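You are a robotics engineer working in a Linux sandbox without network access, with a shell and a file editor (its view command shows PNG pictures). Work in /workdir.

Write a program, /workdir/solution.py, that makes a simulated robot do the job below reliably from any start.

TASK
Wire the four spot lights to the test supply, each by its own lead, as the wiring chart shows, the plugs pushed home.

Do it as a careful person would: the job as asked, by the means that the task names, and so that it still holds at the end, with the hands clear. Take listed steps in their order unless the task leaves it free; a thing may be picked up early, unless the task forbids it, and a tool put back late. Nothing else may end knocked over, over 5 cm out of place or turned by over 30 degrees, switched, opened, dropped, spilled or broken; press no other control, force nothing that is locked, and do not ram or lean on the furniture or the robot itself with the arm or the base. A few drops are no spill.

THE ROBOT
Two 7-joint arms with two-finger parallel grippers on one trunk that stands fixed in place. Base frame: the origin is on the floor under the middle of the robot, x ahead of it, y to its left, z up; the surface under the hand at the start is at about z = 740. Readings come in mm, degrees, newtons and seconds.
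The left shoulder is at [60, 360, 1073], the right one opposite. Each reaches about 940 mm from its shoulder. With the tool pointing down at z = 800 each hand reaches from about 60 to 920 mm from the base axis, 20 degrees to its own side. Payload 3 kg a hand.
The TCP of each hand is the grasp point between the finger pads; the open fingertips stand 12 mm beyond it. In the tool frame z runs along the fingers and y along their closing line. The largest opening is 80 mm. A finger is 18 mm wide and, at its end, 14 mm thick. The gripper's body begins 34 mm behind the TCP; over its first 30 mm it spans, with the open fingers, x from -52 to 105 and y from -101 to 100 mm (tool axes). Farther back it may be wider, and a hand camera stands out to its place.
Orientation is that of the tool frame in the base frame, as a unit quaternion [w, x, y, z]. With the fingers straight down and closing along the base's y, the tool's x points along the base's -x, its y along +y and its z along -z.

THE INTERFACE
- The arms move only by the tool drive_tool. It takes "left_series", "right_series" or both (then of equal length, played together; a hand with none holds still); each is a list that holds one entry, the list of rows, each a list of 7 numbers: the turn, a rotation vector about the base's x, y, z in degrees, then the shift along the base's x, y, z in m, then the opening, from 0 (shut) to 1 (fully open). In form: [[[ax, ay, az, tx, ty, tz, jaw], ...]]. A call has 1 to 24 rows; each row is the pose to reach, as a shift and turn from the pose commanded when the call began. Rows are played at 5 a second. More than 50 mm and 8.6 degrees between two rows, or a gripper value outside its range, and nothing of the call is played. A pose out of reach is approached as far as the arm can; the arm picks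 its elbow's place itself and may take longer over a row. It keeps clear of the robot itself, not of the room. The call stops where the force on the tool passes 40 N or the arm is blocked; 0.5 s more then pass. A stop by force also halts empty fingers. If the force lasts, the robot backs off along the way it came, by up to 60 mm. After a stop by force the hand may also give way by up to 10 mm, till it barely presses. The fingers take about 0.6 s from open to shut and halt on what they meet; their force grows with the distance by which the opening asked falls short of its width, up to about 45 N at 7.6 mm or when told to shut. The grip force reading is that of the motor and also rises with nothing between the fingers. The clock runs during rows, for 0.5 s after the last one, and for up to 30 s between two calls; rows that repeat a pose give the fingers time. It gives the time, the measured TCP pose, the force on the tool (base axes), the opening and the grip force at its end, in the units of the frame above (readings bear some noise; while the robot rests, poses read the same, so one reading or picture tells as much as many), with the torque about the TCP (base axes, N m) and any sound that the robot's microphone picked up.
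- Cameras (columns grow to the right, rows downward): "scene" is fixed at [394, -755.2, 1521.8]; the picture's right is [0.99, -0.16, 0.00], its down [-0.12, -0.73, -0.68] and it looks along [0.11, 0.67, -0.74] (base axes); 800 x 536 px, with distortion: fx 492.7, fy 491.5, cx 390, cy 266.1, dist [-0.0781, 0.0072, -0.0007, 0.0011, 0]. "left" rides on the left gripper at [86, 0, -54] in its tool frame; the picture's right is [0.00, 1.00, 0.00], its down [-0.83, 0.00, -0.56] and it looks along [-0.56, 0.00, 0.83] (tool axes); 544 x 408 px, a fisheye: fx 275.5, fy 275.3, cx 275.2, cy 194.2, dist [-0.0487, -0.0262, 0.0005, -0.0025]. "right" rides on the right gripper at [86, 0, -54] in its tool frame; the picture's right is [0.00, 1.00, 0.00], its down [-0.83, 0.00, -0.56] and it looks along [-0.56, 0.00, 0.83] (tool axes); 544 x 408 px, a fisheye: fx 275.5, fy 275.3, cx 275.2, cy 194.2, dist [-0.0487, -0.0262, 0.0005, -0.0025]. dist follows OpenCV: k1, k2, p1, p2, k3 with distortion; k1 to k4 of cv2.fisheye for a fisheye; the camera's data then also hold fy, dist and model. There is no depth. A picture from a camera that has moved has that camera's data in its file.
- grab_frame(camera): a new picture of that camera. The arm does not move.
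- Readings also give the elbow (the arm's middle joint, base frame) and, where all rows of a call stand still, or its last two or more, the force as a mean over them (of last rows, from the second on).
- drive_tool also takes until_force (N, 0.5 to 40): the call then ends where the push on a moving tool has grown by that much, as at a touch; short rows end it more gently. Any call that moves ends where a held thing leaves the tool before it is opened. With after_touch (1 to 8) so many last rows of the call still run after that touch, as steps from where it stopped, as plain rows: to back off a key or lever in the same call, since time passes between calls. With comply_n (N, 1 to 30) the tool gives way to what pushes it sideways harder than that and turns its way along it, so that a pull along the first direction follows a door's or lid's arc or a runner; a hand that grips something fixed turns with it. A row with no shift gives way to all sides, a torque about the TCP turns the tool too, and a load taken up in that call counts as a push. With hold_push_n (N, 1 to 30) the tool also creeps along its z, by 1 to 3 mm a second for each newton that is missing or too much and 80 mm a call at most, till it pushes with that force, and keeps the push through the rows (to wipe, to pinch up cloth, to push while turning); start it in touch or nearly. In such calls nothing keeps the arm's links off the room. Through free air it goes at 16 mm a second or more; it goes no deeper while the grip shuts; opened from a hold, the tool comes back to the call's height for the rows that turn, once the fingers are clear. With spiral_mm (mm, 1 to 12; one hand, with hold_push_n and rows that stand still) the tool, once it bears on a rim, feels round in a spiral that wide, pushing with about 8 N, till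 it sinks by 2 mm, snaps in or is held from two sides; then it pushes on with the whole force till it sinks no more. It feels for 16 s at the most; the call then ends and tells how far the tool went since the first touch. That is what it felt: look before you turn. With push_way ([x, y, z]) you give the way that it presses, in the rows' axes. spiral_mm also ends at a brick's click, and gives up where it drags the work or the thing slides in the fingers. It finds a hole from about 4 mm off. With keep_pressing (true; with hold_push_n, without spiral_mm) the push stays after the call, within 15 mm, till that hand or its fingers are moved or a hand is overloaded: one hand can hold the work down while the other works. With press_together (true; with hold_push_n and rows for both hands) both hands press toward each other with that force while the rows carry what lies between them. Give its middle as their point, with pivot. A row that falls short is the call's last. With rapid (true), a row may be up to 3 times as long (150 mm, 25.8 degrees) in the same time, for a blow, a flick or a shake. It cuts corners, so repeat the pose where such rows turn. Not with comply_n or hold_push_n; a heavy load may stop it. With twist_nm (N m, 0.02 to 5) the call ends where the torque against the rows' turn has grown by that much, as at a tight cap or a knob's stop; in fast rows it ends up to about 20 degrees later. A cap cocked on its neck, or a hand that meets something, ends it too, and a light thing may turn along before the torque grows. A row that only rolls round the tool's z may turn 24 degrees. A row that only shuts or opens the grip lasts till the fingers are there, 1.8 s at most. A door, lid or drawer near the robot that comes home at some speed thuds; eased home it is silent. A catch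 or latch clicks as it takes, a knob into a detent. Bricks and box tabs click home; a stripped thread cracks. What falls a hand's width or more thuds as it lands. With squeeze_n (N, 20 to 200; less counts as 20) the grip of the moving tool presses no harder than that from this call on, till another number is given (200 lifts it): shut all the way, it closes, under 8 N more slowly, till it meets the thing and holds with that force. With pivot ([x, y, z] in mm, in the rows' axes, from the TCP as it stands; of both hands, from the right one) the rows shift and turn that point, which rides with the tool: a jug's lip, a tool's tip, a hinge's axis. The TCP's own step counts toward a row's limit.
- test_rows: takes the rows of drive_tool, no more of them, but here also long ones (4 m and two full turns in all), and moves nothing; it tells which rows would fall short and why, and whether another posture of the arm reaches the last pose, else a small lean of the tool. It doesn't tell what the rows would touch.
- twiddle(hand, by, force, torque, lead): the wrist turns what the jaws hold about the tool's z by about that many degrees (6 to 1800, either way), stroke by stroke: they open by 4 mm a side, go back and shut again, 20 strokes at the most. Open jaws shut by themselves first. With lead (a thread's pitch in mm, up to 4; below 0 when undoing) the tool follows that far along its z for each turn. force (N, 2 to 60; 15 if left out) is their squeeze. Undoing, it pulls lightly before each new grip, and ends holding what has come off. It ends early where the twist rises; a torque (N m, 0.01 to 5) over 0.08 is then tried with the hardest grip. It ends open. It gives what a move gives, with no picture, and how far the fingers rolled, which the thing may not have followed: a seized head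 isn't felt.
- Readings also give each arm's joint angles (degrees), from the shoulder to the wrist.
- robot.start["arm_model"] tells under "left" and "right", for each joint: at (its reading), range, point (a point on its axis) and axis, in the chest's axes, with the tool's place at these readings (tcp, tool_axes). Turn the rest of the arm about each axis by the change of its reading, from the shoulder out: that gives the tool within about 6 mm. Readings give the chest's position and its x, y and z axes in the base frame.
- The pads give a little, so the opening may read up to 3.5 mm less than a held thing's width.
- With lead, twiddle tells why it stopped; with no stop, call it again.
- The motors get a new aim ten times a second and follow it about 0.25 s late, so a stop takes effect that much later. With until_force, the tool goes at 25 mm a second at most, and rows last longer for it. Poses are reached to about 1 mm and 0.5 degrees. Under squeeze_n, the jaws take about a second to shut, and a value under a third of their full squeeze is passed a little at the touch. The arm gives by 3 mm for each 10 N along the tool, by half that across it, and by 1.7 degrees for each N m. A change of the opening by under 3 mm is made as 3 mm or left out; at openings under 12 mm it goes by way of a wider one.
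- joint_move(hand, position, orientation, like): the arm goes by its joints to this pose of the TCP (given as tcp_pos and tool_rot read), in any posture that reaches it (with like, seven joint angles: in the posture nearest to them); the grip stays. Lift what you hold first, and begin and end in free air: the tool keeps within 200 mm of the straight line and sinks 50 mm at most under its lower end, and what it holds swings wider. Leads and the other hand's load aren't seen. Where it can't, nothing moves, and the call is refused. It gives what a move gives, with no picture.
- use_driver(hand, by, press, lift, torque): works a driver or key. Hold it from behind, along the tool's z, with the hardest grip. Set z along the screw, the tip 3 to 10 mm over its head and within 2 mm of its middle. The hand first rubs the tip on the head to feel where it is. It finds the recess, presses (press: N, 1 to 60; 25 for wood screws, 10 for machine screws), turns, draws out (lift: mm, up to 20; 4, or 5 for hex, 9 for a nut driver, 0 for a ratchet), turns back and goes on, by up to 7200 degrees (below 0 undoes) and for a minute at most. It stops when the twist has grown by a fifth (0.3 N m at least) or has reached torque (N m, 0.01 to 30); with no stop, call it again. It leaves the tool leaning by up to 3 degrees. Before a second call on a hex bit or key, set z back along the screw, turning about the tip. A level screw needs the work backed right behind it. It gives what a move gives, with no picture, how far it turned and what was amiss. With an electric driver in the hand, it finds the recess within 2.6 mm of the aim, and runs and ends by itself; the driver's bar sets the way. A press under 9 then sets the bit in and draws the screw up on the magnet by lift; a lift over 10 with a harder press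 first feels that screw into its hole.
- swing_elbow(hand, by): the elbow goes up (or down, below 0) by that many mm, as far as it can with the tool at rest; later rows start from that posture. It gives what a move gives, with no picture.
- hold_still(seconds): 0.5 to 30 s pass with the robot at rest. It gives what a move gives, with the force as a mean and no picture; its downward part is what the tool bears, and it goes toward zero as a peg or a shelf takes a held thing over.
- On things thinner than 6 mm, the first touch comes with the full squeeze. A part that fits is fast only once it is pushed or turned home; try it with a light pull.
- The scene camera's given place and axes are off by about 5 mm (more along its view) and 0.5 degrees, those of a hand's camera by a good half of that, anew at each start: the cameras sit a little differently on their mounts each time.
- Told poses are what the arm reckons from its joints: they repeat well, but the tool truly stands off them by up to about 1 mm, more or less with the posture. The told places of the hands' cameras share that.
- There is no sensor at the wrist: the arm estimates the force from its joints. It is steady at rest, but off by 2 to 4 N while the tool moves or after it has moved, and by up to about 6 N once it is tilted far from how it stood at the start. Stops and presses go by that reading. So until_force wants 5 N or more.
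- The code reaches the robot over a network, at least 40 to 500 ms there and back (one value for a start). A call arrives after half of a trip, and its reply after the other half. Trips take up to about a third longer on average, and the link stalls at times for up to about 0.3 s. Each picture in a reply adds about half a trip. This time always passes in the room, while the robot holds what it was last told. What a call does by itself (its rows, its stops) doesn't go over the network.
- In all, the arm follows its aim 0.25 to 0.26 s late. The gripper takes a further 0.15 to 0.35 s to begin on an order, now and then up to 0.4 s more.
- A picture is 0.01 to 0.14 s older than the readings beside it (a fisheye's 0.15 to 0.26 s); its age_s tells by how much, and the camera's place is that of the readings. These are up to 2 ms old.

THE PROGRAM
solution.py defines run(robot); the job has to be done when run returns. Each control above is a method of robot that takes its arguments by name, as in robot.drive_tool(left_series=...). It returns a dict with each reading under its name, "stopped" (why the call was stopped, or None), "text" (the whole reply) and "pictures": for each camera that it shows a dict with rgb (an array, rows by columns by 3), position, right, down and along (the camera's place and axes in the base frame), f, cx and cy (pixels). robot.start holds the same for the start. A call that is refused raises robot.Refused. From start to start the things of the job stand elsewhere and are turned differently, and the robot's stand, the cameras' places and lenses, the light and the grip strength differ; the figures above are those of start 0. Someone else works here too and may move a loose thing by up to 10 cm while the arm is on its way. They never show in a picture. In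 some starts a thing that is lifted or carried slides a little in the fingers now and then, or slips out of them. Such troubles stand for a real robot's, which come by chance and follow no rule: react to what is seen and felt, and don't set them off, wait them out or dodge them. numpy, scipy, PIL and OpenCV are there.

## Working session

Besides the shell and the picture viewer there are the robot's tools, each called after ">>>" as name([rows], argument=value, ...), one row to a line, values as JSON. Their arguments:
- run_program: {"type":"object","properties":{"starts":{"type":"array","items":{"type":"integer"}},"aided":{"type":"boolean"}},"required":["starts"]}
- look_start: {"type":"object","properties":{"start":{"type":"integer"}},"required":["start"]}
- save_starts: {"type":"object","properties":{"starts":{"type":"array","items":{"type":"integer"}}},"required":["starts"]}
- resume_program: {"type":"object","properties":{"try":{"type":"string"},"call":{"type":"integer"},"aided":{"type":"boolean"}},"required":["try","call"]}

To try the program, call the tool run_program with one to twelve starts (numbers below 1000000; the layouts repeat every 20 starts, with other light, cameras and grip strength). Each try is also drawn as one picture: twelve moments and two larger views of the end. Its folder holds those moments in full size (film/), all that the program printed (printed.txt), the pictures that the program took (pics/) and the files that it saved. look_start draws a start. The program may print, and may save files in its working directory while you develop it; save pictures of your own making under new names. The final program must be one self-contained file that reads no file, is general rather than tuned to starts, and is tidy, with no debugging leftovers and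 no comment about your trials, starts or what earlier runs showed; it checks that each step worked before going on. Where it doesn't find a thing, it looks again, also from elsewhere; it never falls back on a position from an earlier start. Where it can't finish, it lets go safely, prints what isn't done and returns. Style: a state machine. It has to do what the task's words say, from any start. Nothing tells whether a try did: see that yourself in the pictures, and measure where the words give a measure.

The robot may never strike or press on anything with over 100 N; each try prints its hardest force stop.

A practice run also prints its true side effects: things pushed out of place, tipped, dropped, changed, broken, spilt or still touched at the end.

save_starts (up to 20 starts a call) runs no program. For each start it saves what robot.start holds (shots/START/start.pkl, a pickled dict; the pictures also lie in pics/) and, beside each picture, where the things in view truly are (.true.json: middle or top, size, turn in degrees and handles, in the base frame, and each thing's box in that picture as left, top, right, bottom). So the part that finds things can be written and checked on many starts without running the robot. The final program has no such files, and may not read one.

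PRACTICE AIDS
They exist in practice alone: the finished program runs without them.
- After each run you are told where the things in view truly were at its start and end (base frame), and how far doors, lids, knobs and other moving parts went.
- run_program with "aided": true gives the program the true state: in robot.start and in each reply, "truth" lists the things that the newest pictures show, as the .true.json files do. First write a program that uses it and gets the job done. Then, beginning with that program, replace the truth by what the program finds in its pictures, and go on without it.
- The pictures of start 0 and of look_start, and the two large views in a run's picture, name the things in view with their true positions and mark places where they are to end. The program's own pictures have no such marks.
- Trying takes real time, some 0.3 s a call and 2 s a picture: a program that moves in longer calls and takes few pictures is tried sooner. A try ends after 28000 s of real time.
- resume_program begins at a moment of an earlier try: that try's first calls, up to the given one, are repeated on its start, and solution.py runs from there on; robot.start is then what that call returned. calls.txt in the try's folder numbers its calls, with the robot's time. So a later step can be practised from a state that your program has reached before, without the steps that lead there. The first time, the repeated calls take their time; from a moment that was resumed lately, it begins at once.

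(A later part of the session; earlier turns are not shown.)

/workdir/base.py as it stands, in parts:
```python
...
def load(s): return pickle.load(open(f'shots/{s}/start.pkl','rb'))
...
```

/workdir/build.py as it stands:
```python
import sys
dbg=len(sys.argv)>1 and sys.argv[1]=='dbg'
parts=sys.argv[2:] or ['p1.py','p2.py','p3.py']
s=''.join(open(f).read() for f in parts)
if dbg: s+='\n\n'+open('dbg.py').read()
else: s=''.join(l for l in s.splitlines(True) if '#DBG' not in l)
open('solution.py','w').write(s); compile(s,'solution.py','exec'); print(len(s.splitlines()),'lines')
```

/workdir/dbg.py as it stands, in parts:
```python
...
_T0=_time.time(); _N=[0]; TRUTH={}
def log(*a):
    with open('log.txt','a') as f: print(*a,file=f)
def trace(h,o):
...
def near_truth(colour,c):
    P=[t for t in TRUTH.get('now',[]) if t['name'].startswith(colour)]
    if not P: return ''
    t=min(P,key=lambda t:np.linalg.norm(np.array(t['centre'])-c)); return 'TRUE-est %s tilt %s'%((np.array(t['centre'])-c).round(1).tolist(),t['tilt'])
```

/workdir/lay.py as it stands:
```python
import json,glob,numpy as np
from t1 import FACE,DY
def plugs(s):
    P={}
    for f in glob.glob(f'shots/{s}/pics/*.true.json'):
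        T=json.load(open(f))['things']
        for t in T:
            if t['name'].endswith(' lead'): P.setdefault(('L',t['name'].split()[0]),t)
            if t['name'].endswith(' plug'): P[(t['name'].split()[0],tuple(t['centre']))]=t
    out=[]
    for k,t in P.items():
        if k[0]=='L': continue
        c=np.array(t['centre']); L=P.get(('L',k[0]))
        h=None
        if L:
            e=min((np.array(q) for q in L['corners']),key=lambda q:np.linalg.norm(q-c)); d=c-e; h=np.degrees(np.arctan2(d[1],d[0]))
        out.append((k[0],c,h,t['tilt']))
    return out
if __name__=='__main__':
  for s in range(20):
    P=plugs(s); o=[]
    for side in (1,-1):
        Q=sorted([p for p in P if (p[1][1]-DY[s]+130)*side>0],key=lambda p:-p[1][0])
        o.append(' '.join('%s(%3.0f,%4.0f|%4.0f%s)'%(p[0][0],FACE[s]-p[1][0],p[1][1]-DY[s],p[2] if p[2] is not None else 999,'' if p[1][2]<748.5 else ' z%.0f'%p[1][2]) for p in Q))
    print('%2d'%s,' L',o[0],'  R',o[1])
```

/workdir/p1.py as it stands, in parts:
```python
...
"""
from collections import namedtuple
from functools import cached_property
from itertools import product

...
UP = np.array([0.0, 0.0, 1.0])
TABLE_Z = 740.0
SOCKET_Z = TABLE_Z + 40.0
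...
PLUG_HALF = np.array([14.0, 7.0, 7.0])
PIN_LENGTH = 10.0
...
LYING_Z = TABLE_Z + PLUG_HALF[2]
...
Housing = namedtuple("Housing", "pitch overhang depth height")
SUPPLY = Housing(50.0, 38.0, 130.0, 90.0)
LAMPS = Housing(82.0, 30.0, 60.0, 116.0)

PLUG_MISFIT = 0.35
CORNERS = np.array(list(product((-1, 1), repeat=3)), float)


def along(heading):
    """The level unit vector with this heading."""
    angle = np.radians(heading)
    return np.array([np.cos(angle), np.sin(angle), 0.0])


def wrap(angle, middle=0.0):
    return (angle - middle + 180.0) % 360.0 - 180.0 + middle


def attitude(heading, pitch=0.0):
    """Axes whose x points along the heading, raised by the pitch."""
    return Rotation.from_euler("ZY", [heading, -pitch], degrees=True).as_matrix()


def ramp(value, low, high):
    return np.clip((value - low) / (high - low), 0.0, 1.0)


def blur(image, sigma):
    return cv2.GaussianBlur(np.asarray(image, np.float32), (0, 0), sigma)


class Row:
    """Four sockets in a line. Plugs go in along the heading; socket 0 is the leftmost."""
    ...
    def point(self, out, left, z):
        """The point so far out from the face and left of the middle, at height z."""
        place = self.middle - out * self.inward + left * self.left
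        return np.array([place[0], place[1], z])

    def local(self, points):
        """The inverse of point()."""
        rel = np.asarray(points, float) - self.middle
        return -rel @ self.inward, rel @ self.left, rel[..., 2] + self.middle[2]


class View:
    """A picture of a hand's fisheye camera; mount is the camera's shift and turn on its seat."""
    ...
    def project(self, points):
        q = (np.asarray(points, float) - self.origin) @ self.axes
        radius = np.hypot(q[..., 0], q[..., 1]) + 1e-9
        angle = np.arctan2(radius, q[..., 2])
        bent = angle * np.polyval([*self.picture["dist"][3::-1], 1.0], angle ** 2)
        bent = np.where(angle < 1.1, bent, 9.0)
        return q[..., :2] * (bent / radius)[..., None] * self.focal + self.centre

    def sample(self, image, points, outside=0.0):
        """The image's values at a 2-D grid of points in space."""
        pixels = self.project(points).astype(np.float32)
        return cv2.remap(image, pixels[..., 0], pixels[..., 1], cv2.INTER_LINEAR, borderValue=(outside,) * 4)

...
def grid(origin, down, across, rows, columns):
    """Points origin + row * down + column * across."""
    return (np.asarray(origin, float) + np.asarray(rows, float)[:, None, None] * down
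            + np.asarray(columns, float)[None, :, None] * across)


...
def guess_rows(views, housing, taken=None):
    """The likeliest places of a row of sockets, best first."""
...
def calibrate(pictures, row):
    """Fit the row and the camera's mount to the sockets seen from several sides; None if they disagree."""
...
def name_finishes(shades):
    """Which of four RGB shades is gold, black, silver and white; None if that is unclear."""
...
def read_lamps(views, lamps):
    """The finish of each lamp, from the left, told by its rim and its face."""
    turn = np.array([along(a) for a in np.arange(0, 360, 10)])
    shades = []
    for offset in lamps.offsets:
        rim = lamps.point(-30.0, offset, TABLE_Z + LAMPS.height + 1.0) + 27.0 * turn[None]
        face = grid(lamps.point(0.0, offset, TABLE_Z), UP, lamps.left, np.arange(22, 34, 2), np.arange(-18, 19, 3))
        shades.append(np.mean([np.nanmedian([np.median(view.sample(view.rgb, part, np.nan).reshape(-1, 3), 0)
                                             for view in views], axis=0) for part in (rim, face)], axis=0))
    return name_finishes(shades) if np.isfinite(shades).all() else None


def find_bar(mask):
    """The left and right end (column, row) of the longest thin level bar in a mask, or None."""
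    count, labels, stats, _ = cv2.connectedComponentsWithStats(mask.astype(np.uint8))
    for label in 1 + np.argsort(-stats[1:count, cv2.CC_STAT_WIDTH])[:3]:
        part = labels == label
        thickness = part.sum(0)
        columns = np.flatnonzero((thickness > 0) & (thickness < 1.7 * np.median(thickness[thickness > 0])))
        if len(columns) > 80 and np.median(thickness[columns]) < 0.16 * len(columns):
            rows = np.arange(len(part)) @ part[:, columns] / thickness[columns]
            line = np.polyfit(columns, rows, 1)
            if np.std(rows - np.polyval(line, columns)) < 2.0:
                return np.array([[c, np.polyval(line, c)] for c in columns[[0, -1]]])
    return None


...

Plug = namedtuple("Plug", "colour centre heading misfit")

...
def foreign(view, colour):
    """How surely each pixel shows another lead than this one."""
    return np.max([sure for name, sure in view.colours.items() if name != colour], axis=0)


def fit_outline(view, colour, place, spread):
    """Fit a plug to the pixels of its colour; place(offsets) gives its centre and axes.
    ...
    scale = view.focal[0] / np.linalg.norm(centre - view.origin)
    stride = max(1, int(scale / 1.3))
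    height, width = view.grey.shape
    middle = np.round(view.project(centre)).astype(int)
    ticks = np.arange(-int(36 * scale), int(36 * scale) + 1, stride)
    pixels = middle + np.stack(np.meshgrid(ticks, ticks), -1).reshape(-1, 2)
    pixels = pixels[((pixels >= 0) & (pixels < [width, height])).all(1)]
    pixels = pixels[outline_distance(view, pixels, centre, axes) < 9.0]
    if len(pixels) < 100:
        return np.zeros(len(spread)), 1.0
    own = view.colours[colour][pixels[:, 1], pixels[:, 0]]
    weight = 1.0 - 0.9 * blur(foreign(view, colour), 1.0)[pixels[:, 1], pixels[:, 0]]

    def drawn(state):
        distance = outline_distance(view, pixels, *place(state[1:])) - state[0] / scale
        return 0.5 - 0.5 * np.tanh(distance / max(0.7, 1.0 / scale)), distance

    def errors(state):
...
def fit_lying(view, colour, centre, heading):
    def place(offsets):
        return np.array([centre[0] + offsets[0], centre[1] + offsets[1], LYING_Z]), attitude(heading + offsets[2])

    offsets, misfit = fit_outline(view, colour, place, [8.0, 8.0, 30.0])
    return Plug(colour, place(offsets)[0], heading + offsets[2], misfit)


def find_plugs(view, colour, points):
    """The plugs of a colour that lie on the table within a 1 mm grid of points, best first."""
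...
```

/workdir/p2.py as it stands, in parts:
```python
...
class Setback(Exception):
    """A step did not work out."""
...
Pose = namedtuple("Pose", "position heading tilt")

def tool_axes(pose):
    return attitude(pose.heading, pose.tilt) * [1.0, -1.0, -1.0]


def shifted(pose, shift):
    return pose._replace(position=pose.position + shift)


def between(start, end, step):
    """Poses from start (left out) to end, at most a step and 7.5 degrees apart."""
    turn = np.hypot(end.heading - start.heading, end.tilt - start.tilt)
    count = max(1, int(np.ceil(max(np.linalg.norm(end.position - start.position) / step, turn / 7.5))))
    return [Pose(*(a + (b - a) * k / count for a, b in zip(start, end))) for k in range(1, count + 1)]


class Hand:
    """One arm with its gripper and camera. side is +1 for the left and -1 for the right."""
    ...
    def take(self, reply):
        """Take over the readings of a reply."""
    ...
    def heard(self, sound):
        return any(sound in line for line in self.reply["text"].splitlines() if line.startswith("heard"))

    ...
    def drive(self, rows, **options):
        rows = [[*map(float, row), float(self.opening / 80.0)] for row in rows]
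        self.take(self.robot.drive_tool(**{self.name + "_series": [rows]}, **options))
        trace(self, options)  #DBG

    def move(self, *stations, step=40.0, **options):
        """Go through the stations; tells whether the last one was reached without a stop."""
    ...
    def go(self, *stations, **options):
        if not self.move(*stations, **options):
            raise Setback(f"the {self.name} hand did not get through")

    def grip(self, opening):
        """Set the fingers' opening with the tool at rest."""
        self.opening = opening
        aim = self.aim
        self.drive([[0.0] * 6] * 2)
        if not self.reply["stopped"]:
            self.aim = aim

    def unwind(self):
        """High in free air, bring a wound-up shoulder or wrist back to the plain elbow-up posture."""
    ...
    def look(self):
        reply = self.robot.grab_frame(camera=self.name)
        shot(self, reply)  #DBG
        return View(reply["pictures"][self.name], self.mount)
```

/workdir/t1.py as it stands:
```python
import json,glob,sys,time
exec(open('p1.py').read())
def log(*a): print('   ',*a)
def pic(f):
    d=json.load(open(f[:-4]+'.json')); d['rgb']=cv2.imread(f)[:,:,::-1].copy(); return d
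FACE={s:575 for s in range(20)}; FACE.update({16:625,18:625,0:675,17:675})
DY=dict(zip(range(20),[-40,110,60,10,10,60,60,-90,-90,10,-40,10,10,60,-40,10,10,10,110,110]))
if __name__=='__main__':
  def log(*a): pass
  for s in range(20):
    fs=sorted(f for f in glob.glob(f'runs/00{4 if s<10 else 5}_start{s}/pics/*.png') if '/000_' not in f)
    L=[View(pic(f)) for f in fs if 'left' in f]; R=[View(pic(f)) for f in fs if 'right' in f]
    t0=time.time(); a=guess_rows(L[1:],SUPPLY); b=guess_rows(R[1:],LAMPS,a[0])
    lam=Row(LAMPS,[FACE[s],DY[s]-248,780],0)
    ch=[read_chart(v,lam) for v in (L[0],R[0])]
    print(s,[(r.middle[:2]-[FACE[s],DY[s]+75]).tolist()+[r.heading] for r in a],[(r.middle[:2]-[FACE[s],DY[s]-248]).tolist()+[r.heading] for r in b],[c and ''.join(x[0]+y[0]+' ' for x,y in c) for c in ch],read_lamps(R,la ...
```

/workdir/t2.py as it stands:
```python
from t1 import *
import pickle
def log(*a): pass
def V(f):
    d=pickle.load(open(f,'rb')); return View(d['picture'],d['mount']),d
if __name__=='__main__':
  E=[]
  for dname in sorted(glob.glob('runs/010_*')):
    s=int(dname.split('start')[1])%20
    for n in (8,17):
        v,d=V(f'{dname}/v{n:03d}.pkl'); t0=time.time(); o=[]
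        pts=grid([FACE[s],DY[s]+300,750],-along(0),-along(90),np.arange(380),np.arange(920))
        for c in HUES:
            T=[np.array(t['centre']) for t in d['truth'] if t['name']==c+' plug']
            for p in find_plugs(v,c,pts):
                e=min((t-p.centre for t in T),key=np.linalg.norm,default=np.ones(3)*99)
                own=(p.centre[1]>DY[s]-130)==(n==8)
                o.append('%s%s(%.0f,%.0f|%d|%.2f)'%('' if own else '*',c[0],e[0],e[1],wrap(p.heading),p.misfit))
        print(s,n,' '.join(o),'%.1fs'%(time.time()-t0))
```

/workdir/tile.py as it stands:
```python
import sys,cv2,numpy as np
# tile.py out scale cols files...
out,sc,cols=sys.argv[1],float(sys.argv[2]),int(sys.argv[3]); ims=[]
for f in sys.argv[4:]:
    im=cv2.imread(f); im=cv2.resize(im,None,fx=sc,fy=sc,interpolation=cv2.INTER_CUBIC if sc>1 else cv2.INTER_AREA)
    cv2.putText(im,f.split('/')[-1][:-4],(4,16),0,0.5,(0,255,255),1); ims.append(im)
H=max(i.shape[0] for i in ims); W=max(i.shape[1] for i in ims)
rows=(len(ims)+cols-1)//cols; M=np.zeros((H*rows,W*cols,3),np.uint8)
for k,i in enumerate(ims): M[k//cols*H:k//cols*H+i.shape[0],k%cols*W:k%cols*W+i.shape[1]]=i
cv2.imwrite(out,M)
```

View /workdir/v/a.png

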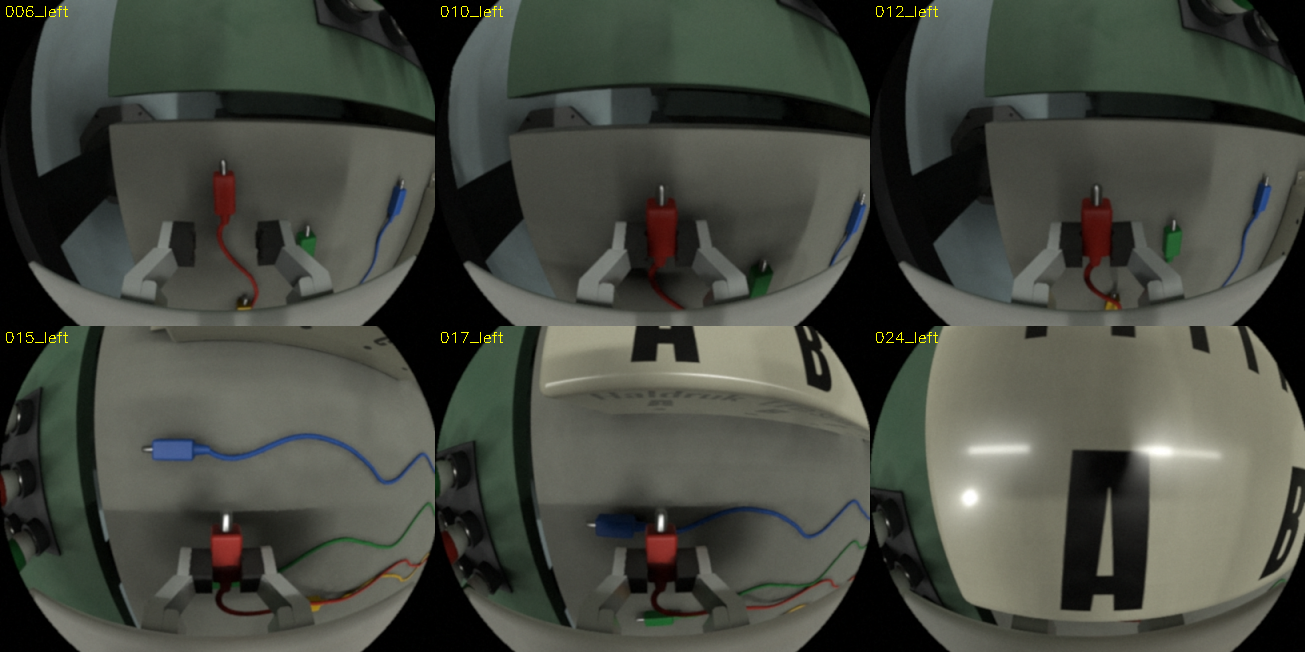

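```bash
cd /workdir && cat > t3.py <<'E'
from t2 import *
for dname in sorted(glob.glob('runs/010_*')):
    s=int(dname.split('start')[1])%20
    mount=V(f'{dname}/v017.pkl')[1]['mount']
    lam=Row(LAMPS,[FACE[s],DY[s]-248,780],0)
    vs={n:View(V(f'{dname}/v{n:03d}.pkl')[1]['picture'],mount) for n in range(9,17)}
    turn = np.array([along(a) for a in np.arange(0, 360, 10)])
    o=[]
    for grp,part in (((9,10),'rim'),((11,),'rim'),((9,10),'face'),((12,13),'face'),((15,16),'face'),((9,10),'up'),((11,),'up')):
        L=[]
        for off in lam.offsets:
            P={'rim':lam.point(-30.0, off, 857) + 27.0 * turn[None],'face':grid(lam.point(0.0, off, TABLE_Z), UP, lam.left, np.arange(22, 34, 2), np.arange(-18, 19, 3)),
               'up':grid(lam.point(-3.0, off, TABLE_Z), UP, lam.left, np.arange(100, 112, 2), np.arange(-8, 9, 2))}[part]
            L.append(np.nanmedian([np.median(vs[n].sample(vs[n].rgb,P,np.nan).reshape(-1,3),0) for n in grp],axis=0).mean())
        o.append(' '.join('%3.0f'%L[k] for k in (0,3,1)))
    print('%2d'%s,' | '.join(o))
E
python3 t3.py 2>&1 | grep -v -i warn; python3 tile.py v/a.png 0.6 4 $(ls runs/010_start20/pics/*right.png | sed -n '2,9p')
```

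```text
 0 101  54 104 | 169  67  44 |  82  66  19 |  92  73  19 |  78  70  22 |  37  62  14 |  64  58  15
 1 139  74  54 | 241 103  63 |  82  73  24 |  96  87  25 |  75  68  25 |  76  64  26 |  83  88  24
 2 126  53  54 | 163  78  56 |  78  64  19 |  87  75  20 |  81  72  25 |  66  56  16 |  68  72  20
 3 120  78  47 | 192  81  63 |  88  73  24 |  97  80  25 |  85  71  29 |  70  65  19 |  85  76  23
 4 176  72  73 | 127  84  86 |  86  69  21 |  99  77  23 |  79  73  26 |  73  62  17 |  79  76  23
 5 121  62  73 | 179  83 101 |  80  70  21 |  91  83  22 |  79  68  25 |  69  61  18 |  71  74  20
 7 121  80  66 | 197  86  58 |  95  78  23 | 101  78  23 |  78  64  23 |  77  74  19 |  78  74  18
 8  99  49  34 | 189  81  51 |  85  70  19 |  90  71  16 |  81  65  20 |  66  73  14 |  72  77  17
11 108  76  81 | 103  83  60 |  84  70  20 |  93  79  21 |  83  71  26 |  68  64  17 |  77  73  20
17 124  65  52 | 193  75  49 |  79  57  20 |  93  67  20 |  83  60  27 |  66  38   9 |  68  71  17
```

View /workdir/v/a.png

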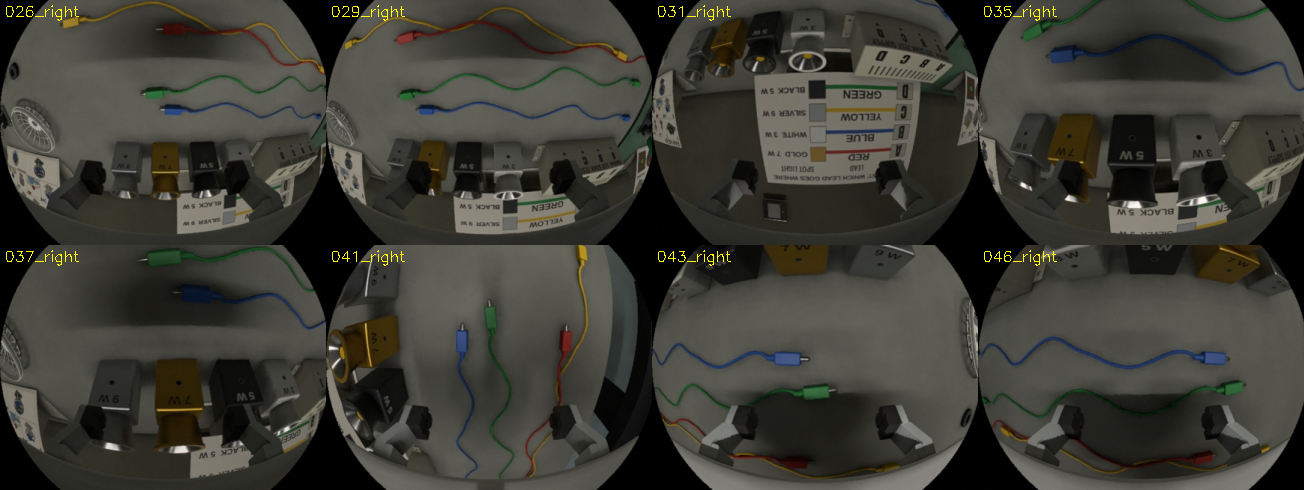

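```bash
cd /workdir && python3 - <<'E'
s=open('p1.py').read()
s=s.replace('''from collections import namedtuple
from functools import cached_property
''','''from collections import Counter, namedtuple
from enum import Enum, auto
from functools import cached_property
''')
old=s[s.index("        shades.append(np.mean([np.nanmedian("):s.index("def find_bar")]
new='''        shade = np.zeros(3)
        for part, weight in ((face, 0.8), (rim, 0.2)):
            seen = np.array([np.median(view.sample(view.rgb, part, np.nan).reshape(-1, 3), 0) for view in views])
            if np.isnan(seen).all():
                return None
            shade += weight * np.nanmedian(seen, axis=0)
        shades.append(shade)
    return name_finishes(shades)


'''
s=s.replace(old,new)
s=s.replace('LAMPS = Housing(82.0, 30.0, 60.0, 116.0)','LAMPS = Housing(82.0, 30.0, 60.0, 117.0)').replace('TABLE_Z + LAMPS.height + 1.0','TABLE_Z + LAMPS.height')
s=s.replace('Plug = namedtuple("Plug", "colour centre heading misfit")','Plug = namedtuple("Plug", "colour centre heading misfit view")')
s=s.replace('heading + offsets[2], misfit)','heading + offsets[2], misfit, view)')
s=s.replace('''    if len(pixels) < 100:
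''','''    outline = view.project(centre + (CORNERS * PLUG_HALF) @ axes.T)
    if (outline < 0).any() or (outline >= [width, height]).any():
''')
s+='''

def fit_seated(view, colour, row, index):
    """How far a plug stands out of its socket, or None if it is not seen there."""
    def place(offsets):
        centre = row.sockets[index] - (PLUG_HALF[0] + start + offsets[0]) * row.inward + offsets[1] * row.left
        return centre, attitude(row.heading)

    fits = []
    for start in (0.0, 7.0):
        offsets, misfit = fit_outline(view, colour, place, [8.0, 1.0])
        fits.append((misfit, start + offsets[0]))
    misfit, proud = min(fits)
    log("seated", colour, "proud %.1f misfit %.2f" % (proud, misfit), near_truth(colour, row.sockets[index] - (14 + proud) * row.inward))  #DBG
    return proud if misfit < SEATED_MISFIT else None


def fit_held(view, colour, centre, heading):
    """How far a held plug has slid ahead and up and how it is pitched, or None if it is not seen."""
    def place(offsets):
        return centre + offsets[0] * along(heading) + offsets[1] * UP, attitude(heading, offsets[2])

    offsets, misfit = fit_outline(view, colour, place, [2.0, 1.0, 3.0])
    log("held", colour, offsets.round(1).tolist(), "misfit %.2f" % misfit, near_truth(colour, centre))  #DBG
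    return offsets if misfit < SEATED_MISFIT else None
'''
s=s.replace('PLUG_MISFIT = 0.35\n','PLUG_MISFIT = 0.35\nSEATED_MISFIT = 0.6\n')
open('p1.py','w').write(s)
E
cat > p3.py <<'E'


# ---------------------------------------------------------------- grasps

# An upright block on the table: half is half of its length and width.
Box = namedtuple("Box", "centre heading half top")

# A way to hold a plug: the tool's turn from the plug's heading, its tilt, the plug's centre in
# the tool frame, the opening to come with, the gap once shut, and how much it is disliked.
Hold = namedtuple("Hold", "turn tilt centre opening gap cost")
Grasp = namedtuple("Grasp", "cost plug hold pose")

WORK_TILT = 20.0
HOVER = 45.0
CARRY_Z = SOCKET_Z + 32.0
FREE_Z = TABLE_Z + 145.0


def by_the_sides(turn, ahead, below, gap, cost):
    centre = np.array([ahead, 0.0, -below]) @ tool_axes(Pose(None, 0.0, WORK_TILT))
    return Hold(turn, WORK_TILT, tuple(centre), 25.0, gap, cost)


# Holds that leave the pin free: low or above the neighbouring cables, forward or farther back.
PLUGGING = [by_the_sides(0.0, ahead, below, (11.5, 15.0), cost + more)
            for ahead, cost in ((4.5, 0.0), (11.0, 1.5)) for below, more in ((10.0, 0.0), (13.5, 1.0))]

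# Holds for moving a plug to a better place. Pinched by its ends, above the pin and the relief,
# it can be taken from the very foot of a housing, where the hand is too wide for any other hold.
MOVING = ([Hold(turn + skew, tilt, (0.0, 0.0, 16.6), 38.0, (24.0, 29.5), 1.0 + abs(tilt) / 12.0 + abs(skew) / 8.0)
           for turn in (-90.0, 90.0) for skew in (-15.0, -7.0, 0.0, 7.0, 15.0) for tilt in (-22.0, 20.0, 30.0, 42.0)]
          + [by_the_sides(turn, 0.0, 11.0, (11.5, 15.0), 2.0) for turn in (0.0, 180.0)]
          + [by_the_sides(0.0, 26.0, 10.0, (1.0, 9.0), 5.0), by_the_sides(180.0, -18.0, 10.0, (1.0, 9.0), 5.0)])


def hand_points(opening):
    """Points on the outside of the fingers, the gripper's body and the camera, in the tool frame."""
    fingers = [(x, side * (opening / 2.0 + y), z) for side in (-1, 1) for x in (-9, 0, 9)
               for y, z in ((0, 12), (7, 12), (14, 12), (14, 0), (26, -8), (26, -22))]
    body = [(side * x, y, z) for side in (-1, 1) for x, z in ((21, -35), (32, -65), (32, -100))
            for y in np.linspace(-102, 102, 18)]
    camera = [(x, y, z) for y in (-22, -11, 0, 11, 22)
              for x, z in ((-53, -41), (-53, -88), (79, -60), (90, -55), (101, -50), (114, -68))]
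    return np.array(fingers + body + camera, float)


def clearance(points, boxes):
    """The least distance of the points from the boxes."""
    return min(np.maximum((abs((points - box.centre) @ attitude(box.heading))[:, :2] - box.half).max(1),
                          points[:, 2] - box.top).min() for box in boxes)


def holding_pose(centre, held, heading, tilt):
    """The pose that brings a point of the tool frame to a centre."""
    return Pose(centre - tool_axes(Pose(None, heading, tilt)) @ held, heading, tilt)


def hover_pose(pose):
    return shifted(pose, -HOVER * tool_axes(pose)[:, 2])


def plan_grasps(plug, holds, boxes, side):
    """The grasps of a plug that keep clear of the boxes; other leads in the way add to the cost."""
    others = foreign(plug.view, plug.colour)
    top = grid(plug.centre + 9.0 * UP, along(plug.heading), along(plug.heading + 90.0), np.arange(-14, 21), [-4, 0, 4])
    covered = plug.view.sample(others, top).mean()
    grasps = []
    for hold in holds:
        heading = wrap(plug.heading + hold.turn, MID_HEADING * side)
        if abs(heading - MID_HEADING * side) > HEADING_SWING:
            continue
        pose = holding_pose(plug.centre, hold.centre, heading, hold.tilt)
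        axes = tool_axes(pose)
        outline = hand_points(hold.opening) @ axes.T
        room = min(clearance(place.position + outline, boxes) for place in (pose, hover_pose(pose)))
        if room < 2.0:
            continue
        track = np.arange(hold.gap[1] / 2.0 + 1.0, hold.opening / 2.0 + 14.0, 2.0)
        tips = grid(pose.position + 12.0 * axes[:, 2], axes[:, 0], axes[:, 1], range(-9, 10, 2), np.r_[track, -track])
        clutter = (plug.view.sample(others, tips) * (0.15 + ramp(tips[..., 2] - TABLE_Z, 8.0, 4.0))).mean()
        cost = hold.cost + 50.0 * clutter + 25.0 * covered * (hold.gap[0] > 10.0) + 0.5 * max(0.0, 7.0 - room)
        grasps.append(Grasp(cost, plug, hold, pose))
    return grasps


def free_spot(views, row, start, anchor):
    """A bare place well clear of the housings, near start and hardly farther from the anchor."""
    outs, lefts = np.arange(110.0, 300.0, 2.0), row.local(start)[1] + np.arange(-170.0, 171.0, 2.0)
    points = grid(row.point(0.0, 0.0, TABLE_Z + 4.0), -row.inward, row.left, outs, lefts)
    taken = np.max([view.sample(sure, points) for view in views for sure in view.colours.values()], axis=0)
    stretch = np.linalg.norm(points - anchor, axis=2) - np.linalg.norm(start - anchor)
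    cost = (12.0 * cv2.blur(taken, (27, 27)) + 8.0 * cv2.blur(taken, (21, 9)) + 0.01 * outs[:, None]
            + 0.01 * np.linalg.norm(points - start, axis=2) + 0.04 * np.maximum(stretch, 0.0))
    cost[outs < 150.0] = cost[outs > 270.0] = np.inf
    return points[np.unravel_index(cost.argmin(), cost.shape)] + 7.0 * UP


# ---------------------------------------------------------------- the job

class State(Enum):
    NEXT_ROUND = auto()
    SURVEY = auto()
    READ_CHART = auto()
    CLEAR = auto()
    CHOOSE = auto()
    PICK = auto()
    SET_DOWN = auto()
    CARRY = auto()
    INSERT = auto()
    RELEASE = auto()
    VERIFY = auto()
    RECOVER = auto()
    FINISH = auto()
    DONE = auto()


MAX_PICKS = 9
MAX_SETBACKS = 30
MAX_PROUD = 3.0

# From where the plugs are sought: out from the row, outward from its middle, the tool's turn.
LOOKOUTS = [(170.0, 45.0, 90.0), (170.0, -70.0, 90.0), (170.0, 160.0, 90.0), (90.0, 20.0, 180.0), (230.0, 20.0, 150.0)]


class Station:
    """A hand and the row of sockets that it serves."""

    def __init__(self, name, hand, housing, scan):
        self.name = name
        self.hand = hand
        self.housing = housing
        self.scan = scan
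        self.row = None
        self.pictures = []
        self.sockets = {}
        self.seated = set()
        self.picks = Counter()
        self.failed = Counter()

    def open_leads(self):
        return [colour for colour in self.sockets if colour not in self.seated and self.picks[colour] < MAX_PICKS]

    def housing_box(self):
        row, housing = self.row, self.housing
        half = housing.depth / 2.0, row.offsets[0] + housing.overhang
        return Box(row.point(-half[0], 0.0, 0.0), row.heading, half, TABLE_Z + housing.height)

    def plug_boxes(self):
        return [Box(self.row.sockets[self.sockets[colour]] - 22.0 * self.row.inward, self.row.heading,
                    (22.0, 7.0), SOCKET_Z + 7.0) for colour in self.seated]


class Job:
    """The state machine. The agenda lists rounds of work, each for one station."""

    def __init__(self, robot):
        self.robot = robot
        self.supply = Station("supply", Hand(robot, "left"), SUPPLY, (40.0, 170.0))
        self.lamps = Station("lamp", Hand(robot, "right"), LAMPS, (-330.0, -200.0))
        self.agenda = [(self.supply, State.SURVEY), (self.lamps, State.SURVEY), (self.lamps, State.READ_CHART),
                       (self.lamps, State.CLEAR), (self.supply, State.CHOOSE), (self.lamps, State.CHOOSE),
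                       (self.lamps, State.VERIFY), (self.supply, State.VERIFY)]
        self.station, self.other, self.round = self.lamps, self.supply, State.NEXT_ROUND
        self.tries = 0
        self.setbacks = 0
        self.views = []
        self.plugs = []
        self.grasp = None
        self.held = None

    @property
    def hand(self):
        return self.station.hand

    @property
    def row(self):
        return self.station.row

    def run(self):
        state = State.NEXT_ROUND
        while state is not State.DONE:
            log("==", state.name, self.station.name, self.grasp and self.grasp.plug.colour)  #DBG
            try:
                state = getattr(self, state.name.lower())()
            except (Setback, self.robot.Refused) as setback:
                log("!! SETBACK in", state.name, setback)  #DBG
                print(f"{state.name.lower()}: {setback}")
                self.setbacks += 1
                state = State.RECOVER if self.setbacks < MAX_SETBACKS else State.FINISH

    # ------------------------------------------------------------ states

    def next_round(self):
        if not self.agenda:
            return State.FINISH
        if self.agenda[0][0] is not self.station:
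            self.park(self.hand)
            self.station, self.other = self.other, self.station
        self.round = self.agenda.pop(0)[1]
        self.tries = 0
        return self.round

    def survey(self):
        """Find the station's sockets, first from afar and then closely from several sides."""
        station, hand, side = self.station, self.hand, self.hand.side
        self.tries += 1
        if self.tries > 4:
            return State.FINISH
        x, outward = ((480.0, 0.0), (400.0, -50.0), (520.0, 90.0), (450.0, -130.0))[self.tries - 1]
        views = [self.look_from(Pose(np.array([x, y + side * outward, TABLE_Z + 180.0]), side * 180.0, -10.0))
                 for y in station.scan]
        guesses = guess_rows(views, station.housing, self.other.row)
        if not guesses:
            raise Setback(f"no {station.name} sockets in sight")
        row = guesses[0]
        aside = 0.45 * side * row.offsets[0]
        close = [self.look_from(Pose(row.point(70.0, left, TABLE_Z + 130.0), row.heading + side * 180.0, -15.0))
                 for left in (-aside, aside)]
        if not any(np.linalg.norm(guess.middle - row.middle) < 20.0 for guess in guess_rows(close, station.housing)):
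            raise Setback(f"the {station.name} sockets are not where they seemed")
        for left, height, turn, tilt in ((0.0, 140.0, 90.0, 15.0), (aside, 95.0, 0.0, 30.0), (-aside, 95.0, 0.0, 30.0)):
            close.append(self.look_from(Pose(row.point(135.0, left, TABLE_Z + height), row.heading + side * turn, tilt)))
        fit = calibrate([view.picture for view in close], row)
        if fit is None:
            raise Setback(f"the views of the {station.name} sockets disagree")
        station.row, hand.mount = fit
        station.pictures = [view.picture for view in views + close[:2]]
        hand.go(Pose(row.point(135.0, 0.0, TABLE_Z + 190.0), row.heading + side * 90.0, 10.0))
        hand.unwind()
        return State.NEXT_ROUND

    def read_chart(self):
        """Tell from the chart and the lamps which socket each end of each lead belongs in."""
        hand, row = self.hand, self.row
        self.tries += 1
        if self.tries > 4:
            return State.FINISH
        out, left = ((95.0, 140.0), (120.0, 60.0), (70.0, 200.0), (130.0, -20.0))[self.tries - 1]
        view = self.look_from(Pose(row.point(out, left, TABLE_Z + 280.0), row.heading + hand.side * 180.0, -40.0))
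        self.station.pictures.append(view.picture)
        chart = read_chart(view, row)
        finishes = read_lamps([View(picture, hand.mount) for picture in self.station.pictures], row)
        if chart is None or finishes is None:
            raise Setback("the chart or the lamps could not be read")
        for output, (colour, finish) in enumerate(chart):
            self.supply.sockets[colour] = output
            self.lamps.sockets[colour] = finishes.index(finish)
        log("chart", chart, finishes)  #DBG
        return State.NEXT_ROUND

    def clear(self):
        """Move the plugs away from the foot of the housing before the leads' other ends are pulled."""
        self.grasp = self.best_grasp(self.cramped(self.search()), MOVING)
        return State.PICK if self.grasp else State.NEXT_ROUND

    def choose(self):
        """Choose the next plug: cramped ones are moved first, since plugged leads would cover them."""
        if not self.station.open_leads():
            return State.NEXT_ROUND
        plugs = self.search()
        self.grasp = (self.best_grasp(self.cramped(plugs), MOVING) or self.best_grasp(plugs, PLUGGING, 7.0)
                      or self.best_grasp(plugs, MOVING + PLUGGING))
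        if self.grasp is None:
            self.station.picks.update(3 * self.station.open_leads())
            raise Setback("no plug in sight can be taken")
        return State.PICK

    def pick(self):
        """Look again from just above the plug, then take it."""
        hand, (_, plug, hold, pose) = self.hand, self.grasp
        self.station.picks[plug.colour] += 1
        hand.opening = hold.opening
        hover = hover_pose(pose)
        hand.go(raised(hover, FREE_Z), hover)
        near = grid(plug.centre + 3.0 * UP, along(0), along(90), np.arange(-35, 36), np.arange(-35, 36))
        again = [p for p in find_plugs(hand.look(), plug.colour, near) if np.linalg.norm(p.centre - plug.centre) < 15.0]
        log("hover", [(p.centre.round(1).tolist(), round(wrap(p.heading)), round(p.misfit, 2), (p.centre - plug.centre).round(1).tolist(), near_truth(p.colour, p.centre)) for p in again])  #DBG
        if not again or abs(wrap(again[0].heading - plug.heading)) > 25.0:
            raise Setback(f"the {plug.colour} plug is not where it was")
        plug = again[0]
        similar = [h for h in (PLUGGING if hold in PLUGGING else MOVING)
                   if h.tilt == hold.tilt and h.opening == hold.opening and abs(h.turn - hold.turn) < 20.0]
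        grasp = self.best_grasp([plug], similar)
        if grasp is None:
            raise Setback(f"no room at the {plug.colour} plug")
        self.grasp = grasp
        hand.go(shifted(grasp.pose, -22.0 * tool_axes(grasp.pose)[:, 2]))
        self.take_hold()
        return State.CARRY if grasp.hold in PLUGGING else State.SET_DOWN

    def set_down(self):
        """Lay the held plug on a free spot, pointing to the hand's own side."""
        hand, row, hold, side = self.hand, self.row, self.grasp.hold, self.hand.side
        start = self.grasp.plug.centre
        spot = free_spot(self.views, row, start, self.other.row.point(100.0, 0.0, TABLE_Z))
        heading = wrap(row.heading + side * 95.0 + hold.turn, MID_HEADING * side)
        heading = np.clip(heading, MID_HEADING * side - HEADING_SWING, MID_HEADING * side + HEADING_SWING)
        down = holding_pose(spot, self.held, heading, hold.tilt if hold.turn % 180.0 == 0.0 else hold.tilt / 4.0)
        log("spot", np.round(row.local(spot)).tolist())  #DBG
        lift = max(hand.position[2], down.position[2] + 30.0)
        self.carry_through(raised(hand.pose, lift), raised(down, lift))
        hand.move(down, step=10.0, until_force=TOUCH_FORCE)
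        self.let_go()
        return self.round

    def carry(self):
        """Bring the plug in front of its socket and see how it sits in the fingers."""
        hand, row, colour = self.hand, self.row, self.grasp.plug.colour
        seat = self.seat()
        self.carry_through(raised(hand.pose, CARRY_Z), *(raised(shifted(seat, -out * row.inward), CARRY_Z) for out in (110.0, 60.0)))
        slid = fit_held(hand.look(), colour, hand.position + hand.axes @ self.held, hand.pose.heading)
        if slid is None:
            raise Setback(f"the {colour} plug sits badly in the fingers")
        before = shifted(self.seat(), -(PIN_LENGTH + 6.0) * row.inward)
        self.carry_through(raised(before, CARRY_Z), before, step=12.0)
        return State.INSERT

    def insert(self):
        """Push the plug straight home; if the pin bears on the rim, feel for the hole."""
        hand, row, seat = self.hand, self.row, self.seat()
        for force, spiral in ((22.0, 0.0), (25.0, 4.0), (28.0, 8.0)):
            snapped = False
            if spiral:
                hand.drive([[0.0] * 6] * 3, hold_push_n=10.0, spiral_mm=spiral, push_way=row.inward.tolist())
                snapped = hand.heard("snap")
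            short = (seat.position - hand.position) @ row.inward
            hand.move(shifted(hand.pose if spiral else shifted(seat, -short * row.inward), (short + 18.0) * row.inward),
                      step=2.0, until_force=force)
            self.check_grip()
            short = (seat.position - hand.position) @ row.inward
            log("short %.1f" % short)  #DBG
            if snapped or hand.heard("snap") or short < 1.5:
                return State.RELEASE
        raise Setback(f"the {self.grasp.plug.colour} plug does not go in")

    def release(self):
        colour = self.grasp.plug.colour
        self.station.seated.add(colour)
        self.let_go()
        return self.inspect(colour) or self.round

    def verify(self):
        """Look at every plug of the station once more, and go back to those that have come out."""
        for colour in sorted(self.station.seated, key=self.station.sockets.get):
            state = self.inspect(colour)
            if state:
                return state
        if self.station.open_leads():
            self.agenda = [(self.station, State.CHOOSE), (self.lamps, State.VERIFY), (self.supply, State.VERIFY)]
        return State.NEXT_ROUND

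    def recover(self):
        """Get clear after a setback, laying down what the hand holds, and take the round up again."""
        hand, grasp = self.hand, self.grasp
        hand.take(self.robot.hold_still(seconds=0.5))
        if grasp:
            self.station.failed[grasp.plug.colour, grasp.hold] += 1
        if self.held is not None and hand.gap > grasp.hold.gap[0] and self.tries_left():
            hand.move(shifted(hand.pose, -25.0 * self.row.inward), step=8.0, until_force=PULL_FORCE)
            return State.SET_DOWN
        self.let_go()
        return self.round

    def finish(self):
        for step in (self.let_go, lambda: self.park(self.hand)):
            try:
                step()
            except (Setback, self.robot.Refused) as setback:
                print(setback)
        missing = [f"the {colour} lead at the {station.name}" for station in (self.supply, self.lamps)
                   for colour in HUES if colour not in station.seated]
        print("Not plugged in: " + ", ".join(missing) if missing else "All four lamps are wired as the chart shows.")
        log("END t", self.hand.reply["t"], "setbacks", self.setbacks, dict(self.supply.picks), dict(self.lamps.picks), missing)  #DBG
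        return State.DONE

    # ------------------------------------------------------------ looking

    def tries_left(self):
        self.tries += 1
        return self.tries % 3 != 0

    def look_from(self, pose):
        self.hand.go(pose)
        return self.hand.look()

    def search(self):
        """Look over the table, from more places if need be, for this station's end of each open lead."""
        hand, row, side = self.hand, self.row, self.hand.side
        area = grid(row.point(0.0, 0.0, LYING_Z + 3.0), -row.inward, side * row.left, np.arange(370), np.arange(-330, 330))
        divide = (self.supply.row.middle + self.lamps.row.middle) / 2.0
        colours = self.station.open_leads()
        self.grasp, self.views, self.plugs = None, [], []
        hand.opening = 25.0
        for out, outward, turn in LOOKOUTS:
            hand.go(Pose(row.point(out, side * (outward + row.offsets[0] - 75.0), TABLE_Z + 190.0),
                         row.heading + side * turn, WORK_TILT if turn < 120.0 else 0.0))
            hand.unwind()
            self.views.append(hand.look())
            for colour in colours:
                self.plugs += [plug for plug in find_plugs(self.views[-1], colour, area)
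                               if row.local(plug.centre)[0] > 4.0
                               and all(np.linalg.norm(plug.centre - known.centre) > 12.0 for known in self.plugs)]
            ends = {plug.colour: plug for plug in sorted(self.plugs, key=lambda plug: side * plug.centre @ row.left)}
            own = [plug for plug in ends.values()
                   if plug.colour in self.other.seated or side * (plug.centre - divide) @ row.left > 0.0]
            log("found", [(p.colour, np.round(row.local(p.centre)[:2]).tolist(), round(wrap(p.heading)), round(p.misfit, 2), near_truth(p.colour, p.centre)) for p in self.plugs])  #DBG
            if len(own) == len(colours):
                break
        return own if own or self.round is State.CLEAR else list(ends.values())

    def inspect(self, colour):
        """Look at a plug in its socket. If it stands proud, take hold of it and return the state that pushes it."""
        hand, row, side, index = self.hand, self.row, self.hand.side, self.station.sockets[colour]
        for out in (50.0, 100.0):
            pose = Pose(row.point(out, row.offsets[index] - side * 50.0, FREE_Z), row.heading + side * 90.0, WORK_TILT)
            view = self.look_from(pose)
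            proud = fit_seated(view, colour, row, index)
            if proud is not None and proud < MAX_PROUD:
                return None
        self.station.seated.discard(colour)
        if proud is None or self.station.picks[colour] >= MAX_PICKS:
            return None
        self.station.picks[colour] += 1
        hold = PLUGGING[0]
        plug = Plug(colour, row.sockets[index] - (PLUG_HALF[0] + proud) * row.inward, row.heading, 0.0, view)
        self.grasp = Grasp(0.0, plug, hold, holding_pose(plug.centre, hold.centre, row.heading, hold.tilt))
        hand.opening = hold.opening
        hand.go(raised(hover_pose(self.grasp.pose), FREE_Z), hover_pose(self.grasp.pose))
        self.take_hold()
        return State.INSERT

    # ------------------------------------------------------------ planning

    def cramped(self, plugs):
        """The plugs that lie too near a housing to be taken by their sides."""
        boxes = [self.supply.housing_box(), self.lamps.housing_box()]
        return [plug for plug in plugs if not plan_grasps(plug, PLUGGING, boxes, self.hand.side)]

    def best_grasp(self, plugs, holds, limit=np.inf):
        """The easiest grasp, preferring plugs near the sockets and holds that have not failed."""
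        fixed = [box for station in (self.supply, self.lamps) for box in (station.housing_box(), *station.plug_boxes())]
        ranked = []
        for plug in plugs:
            loose = [Box(other.centre, other.heading, PLUG_HALF[:2], LYING_Z + PLUG_HALF[2])
                     for other in self.plugs if other.colour != plug.colour]
            for grasp in plan_grasps(plug, holds, fixed + loose, self.hand.side):
                cost = grasp.cost + 2.5 * self.station.failed[plug.colour, grasp.hold]
                if cost < limit:
                    ranked.append((cost + 0.02 * self.row.local(plug.centre)[0], grasp))
        best = min(ranked, key=lambda entry: entry[0])[1] if ranked else None
        if best: log("plan", best.plug.colour, "cost %.1f" % best.cost, best.hold.turn, best.hold.tilt, np.round(best.hold.centre).tolist())  #DBG
        return best

    def seat(self):
        """The tool's pose when the held plug is home."""
        row = self.row
        centre = row.sockets[self.station.sockets[self.grasp.plug.colour]] - PLUG_HALF[0] * row.inward
        return holding_pose(centre, self.held, row.heading, WORK_TILT)

    # ------------------------------------------------------------ handling

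    def take_hold(self):
        """Come down on the plug, shut the fingers and note where it sits in them."""
        hand, (_, plug, hold, pose) = self.hand, self.grasp
        hand.move(pose, step=8.0, until_force=TOUCH_FORCE)
        if np.linalg.norm(hand.position - pose.position) > 4.5:
            raise Setback(f"the fingers did not get down to the {plug.colour} plug")
        hand.grip(0.0)
        self.check_grip()
        self.held = (plug.centre - hand.position) @ hand.axes * [1.0, 0.0, 1.0]

    def check_grip(self):
        low, high = self.grasp.hold.gap
        if not low < self.hand.gap < high:
            raise Setback(f"the {self.grasp.plug.colour} plug is not properly between the fingers")

    def carry_through(self, *stations, **options):
        """Carry the plug; once its lead is plugged in, stop if that pulls."""
        if self.grasp.plug.colour in self.other.seated:
            options["until_force"] = PULL_FORCE
        arrived = self.hand.move(*stations, **options)
        self.check_grip()
        if not arrived:
            raise Setback(f"the {self.grasp.plug.colour} plug could not be carried")

    def let_go(self):
        """Open the fingers a little and rise into free air."""
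        hand = self.hand
        if self.grasp and hand.opening == 0.0:
            hand.grip(max(self.grasp.hold.opening, hand.gap + 8.0))
        self.grasp = self.held = None
        if hand.position[2] < FREE_Z - 5.0:
            back = shifted(hand.pose, -30.0 * hand.axes[:, 2])
            hand.move(back, raised(back, max(FREE_Z, back.position[2])), step=25.0)

    @staticmethod
    def park(hand):
        place = np.array([400.0, 420.0 if hand.side > 0 else -560.0, TABLE_Z + 260.0])
        hand.go(Pose(place, hand.side * 90.0, 10.0))
        hand.unwind()


def run(robot):
    Job(robot).run()
E
python3 - <<'E'
s=open('/workdir/p2.py').read()
s=s.replace('''def tool_axes(pose):''','''# The headings that the left wrist can take; the right one's are mirrored.
MID_HEADING = 100.0
HEADING_SWING = 135.0

TOUCH_FORCE = 8.0
PULL_FORCE = 14.0


def tool_axes(pose):''')
s=s.replace('''def between(start''','''def raised(pose, z):
    return pose._replace(position=np.array([*pose.position[:2], z]))


def between(start''')
open('/workdir/p2.py','w').write(s)
s=open('/workdir/dbg.py').read()
s=s.replace("return 'TRUE-est %s tilt %s'%((np.array(t['centre'])-c).round(1).tolist(),t['tilt'])","return 'T%s%s'%(str((np.array(t['centre'])-c).round(1).tolist()).replace(' ',''),'' if t['tilt']==90 else ' tilt%s'%t['tilt'])")
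s=s.replace("def log(*a):\n","np.set_printoptions(linewidth=200,suppress=True,legacy='1.25') if np.__version__[0]=='2' else np.set_printoptions(linewidth=200,suppress=True)\ndef log(*a):\n")
open('/workdir/dbg.py','w').write(s)
E
python3 build.py dbg
cat > t4.py <<'E'
import pickle,glob,time
exec(open('solution.py').read())
def log(*a): pass
from t1 import FACE,DY
from lay import plugs
d=pickle.load(open('runs/010_start20/v008.pkl','rb')); v=View(d['picture'],d['mount']); v.colours={k:0*x for k,x in v.colours.items()}
for s in range(20):
    boxes=[]
    for H,y in ((SUPPLY,75),(LAMPS,-248)):
        st=Station('',None,H,None); st.row=Row(H,[FACE[s],DY[s]+y,780],0); boxes.append(st.housing_box())
    o=[]; t0=time.time()
    for c,p,h,_ in plugs(s):
        side=1 if p[1]>DY[s]-130 else -1; P=Plug(c,p,h,0,v)
        if plan_grasps(P,PLUGGING,boxes,side): continue
        G=plan_grasps(P,MOVING,boxes,side); g=min(G,key=lambda g:g.cost) if G else None
        o.append('%s%s%d:%s'%('LR'[side<0],c[0],FACE[s]-p[0],'NONE' if g is None else 'h%.0f t%.0f sk%.0f c%.1f'%(g.pose.heading,g.pose.tilt,abs(abs(g.hold.turn)-90),g.cost)))
    print(s,' | '.join(o),'%.1fs'%(time.time()-t0))
E
python3 t4.py
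```

```text
1041 lines
0 Lb79:h-3 t20 sk0 c2.7 | Rb98:h-183 t20 sk0 c2.7 0.1s
1 Rr96:h-172 t20 sk0 c2.7 | Rb48:h-172 t-22 sk0 c2.8 0.1s
2 Lb69:h0 t20 sk0 c2.7 | Rb85:h-3 t20 sk0 c2.7 | Lg39:h-11 t20 sk0 c2.7 0.1s
3 Rg49:h-164 t-22 sk0 c2.8 0.0s
4 Lb35:h-3 t20 sk0 c2.7 | Rb45:h-175 t-22 sk0 c2.8 | Lg47:h5 t20 sk0 c2.7 | Rg49:h3 t20 sk0 c2.7 0.1s
5 Lr17:h-1 t20 sk15 c4.5 | Lb75:h-3 t20 sk0 c2.7 | Rb96:h-183 t20 sk0 c2.7 0.1s
6 Lb63:h-5 t20 sk0 c2.7 | Rb96:h-183 t20 sk0 c2.7 0.1s
7 Rb65:h-164 t-22 sk0 c2.8 0.0s
8 Lb74:h-3 t20 sk0 c2.7 | Rb84:h0 t20 sk0 c2.7 | Lg17:h-3 t20 sk0 c2.7 | Rg46:h-185 t-22 sk0 c2.8 0.1s
9 Lb32:h-8 t20 sk0 c2.7 | Rb99:h-188 t20 sk0 c2.7 0.1s
10 Lr59:h-3 t20 sk0 c2.7 | Rr105:h-183 t20 sk0 c2.7 | Rb62:h-158 t-22 sk0 c2.8 0.1s
11 Lb30:h-5 t20 sk0 c2.7 | Rb76:h-183 t-22 sk0 c2.8 | Rg13:h3 t42 sk7 c7.2 0.1s
12 Lb46:h3 t20 sk0 c2.7 | Rb13:h5 t42 sk0 c6.3 | Lg102:h5 t20 sk0 c2.7 | Rg70:h-177 t-22 sk0 c2.8 0.1s
13 Rb90:h8 t20 sk0 c2.7 | Lg88:h-10 t20 sk0 c2.7 0.0s
14 Lb102:h11 t20 sk0 c2.7 | Rb14:h11 t42 sk0 c6.7 0.1s
15 Lb22:h3 t20 sk0 c2.7 | Rb8:h0 t30 sk0 c6.0 | Rg47:h-170 t-22 sk0 c2.8 0.1s
16 Lr55:h-13 t20 sk0 c2.7 | Lb81:h5 t20 sk0 c2.7 | Rb45:h-175 t-22 sk0 c2.8 0.0s
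17 Lb89:h5 t20 sk0 c2.7 | Rb42:h-172 t-22 sk0 c2.8 | Lg38:h3 t20 sk0 c2.7 | Rg18:h3 t42 sk0 c6.3 0.1s
18 Lb69:h3 t20 sk0 c2.7 | Rb44:h-177 t-22 sk0 c2.8 0.1s
19 Lb109:h11 t20 sk0 c2.7 | Rb10:NONE 0.0s
```

```bash
cd /workdir && sed -i 's/for tilt in (-22.0, 20.0, 30.0, 42.0)\]/for tilt in (-22, 20, 30, 41, 47)]/' p3.py && python3 build.py dbg && python3 t4.py | tail -1 && cat > sm.sh <<'E'
#!/bin/bash
# sm.sh RUN : one line summary + setbacks per start
for d in runs/$1_start*; do echo "$(basename $d): $(grep '^END' $d/log.txt | sed -e "s/'//g" | cut -c1-200)"; grep -n -E '^!!|pop' $d/log.txt | cut -c1-150 | head -${2:-6}; done
E
chmod +x sm.sh
```

```text
1041 lines
19 Lb109:h11 t20 sk0 c2.7 | Rb10:h6 t47 sk7 c7.5 0.1s
```

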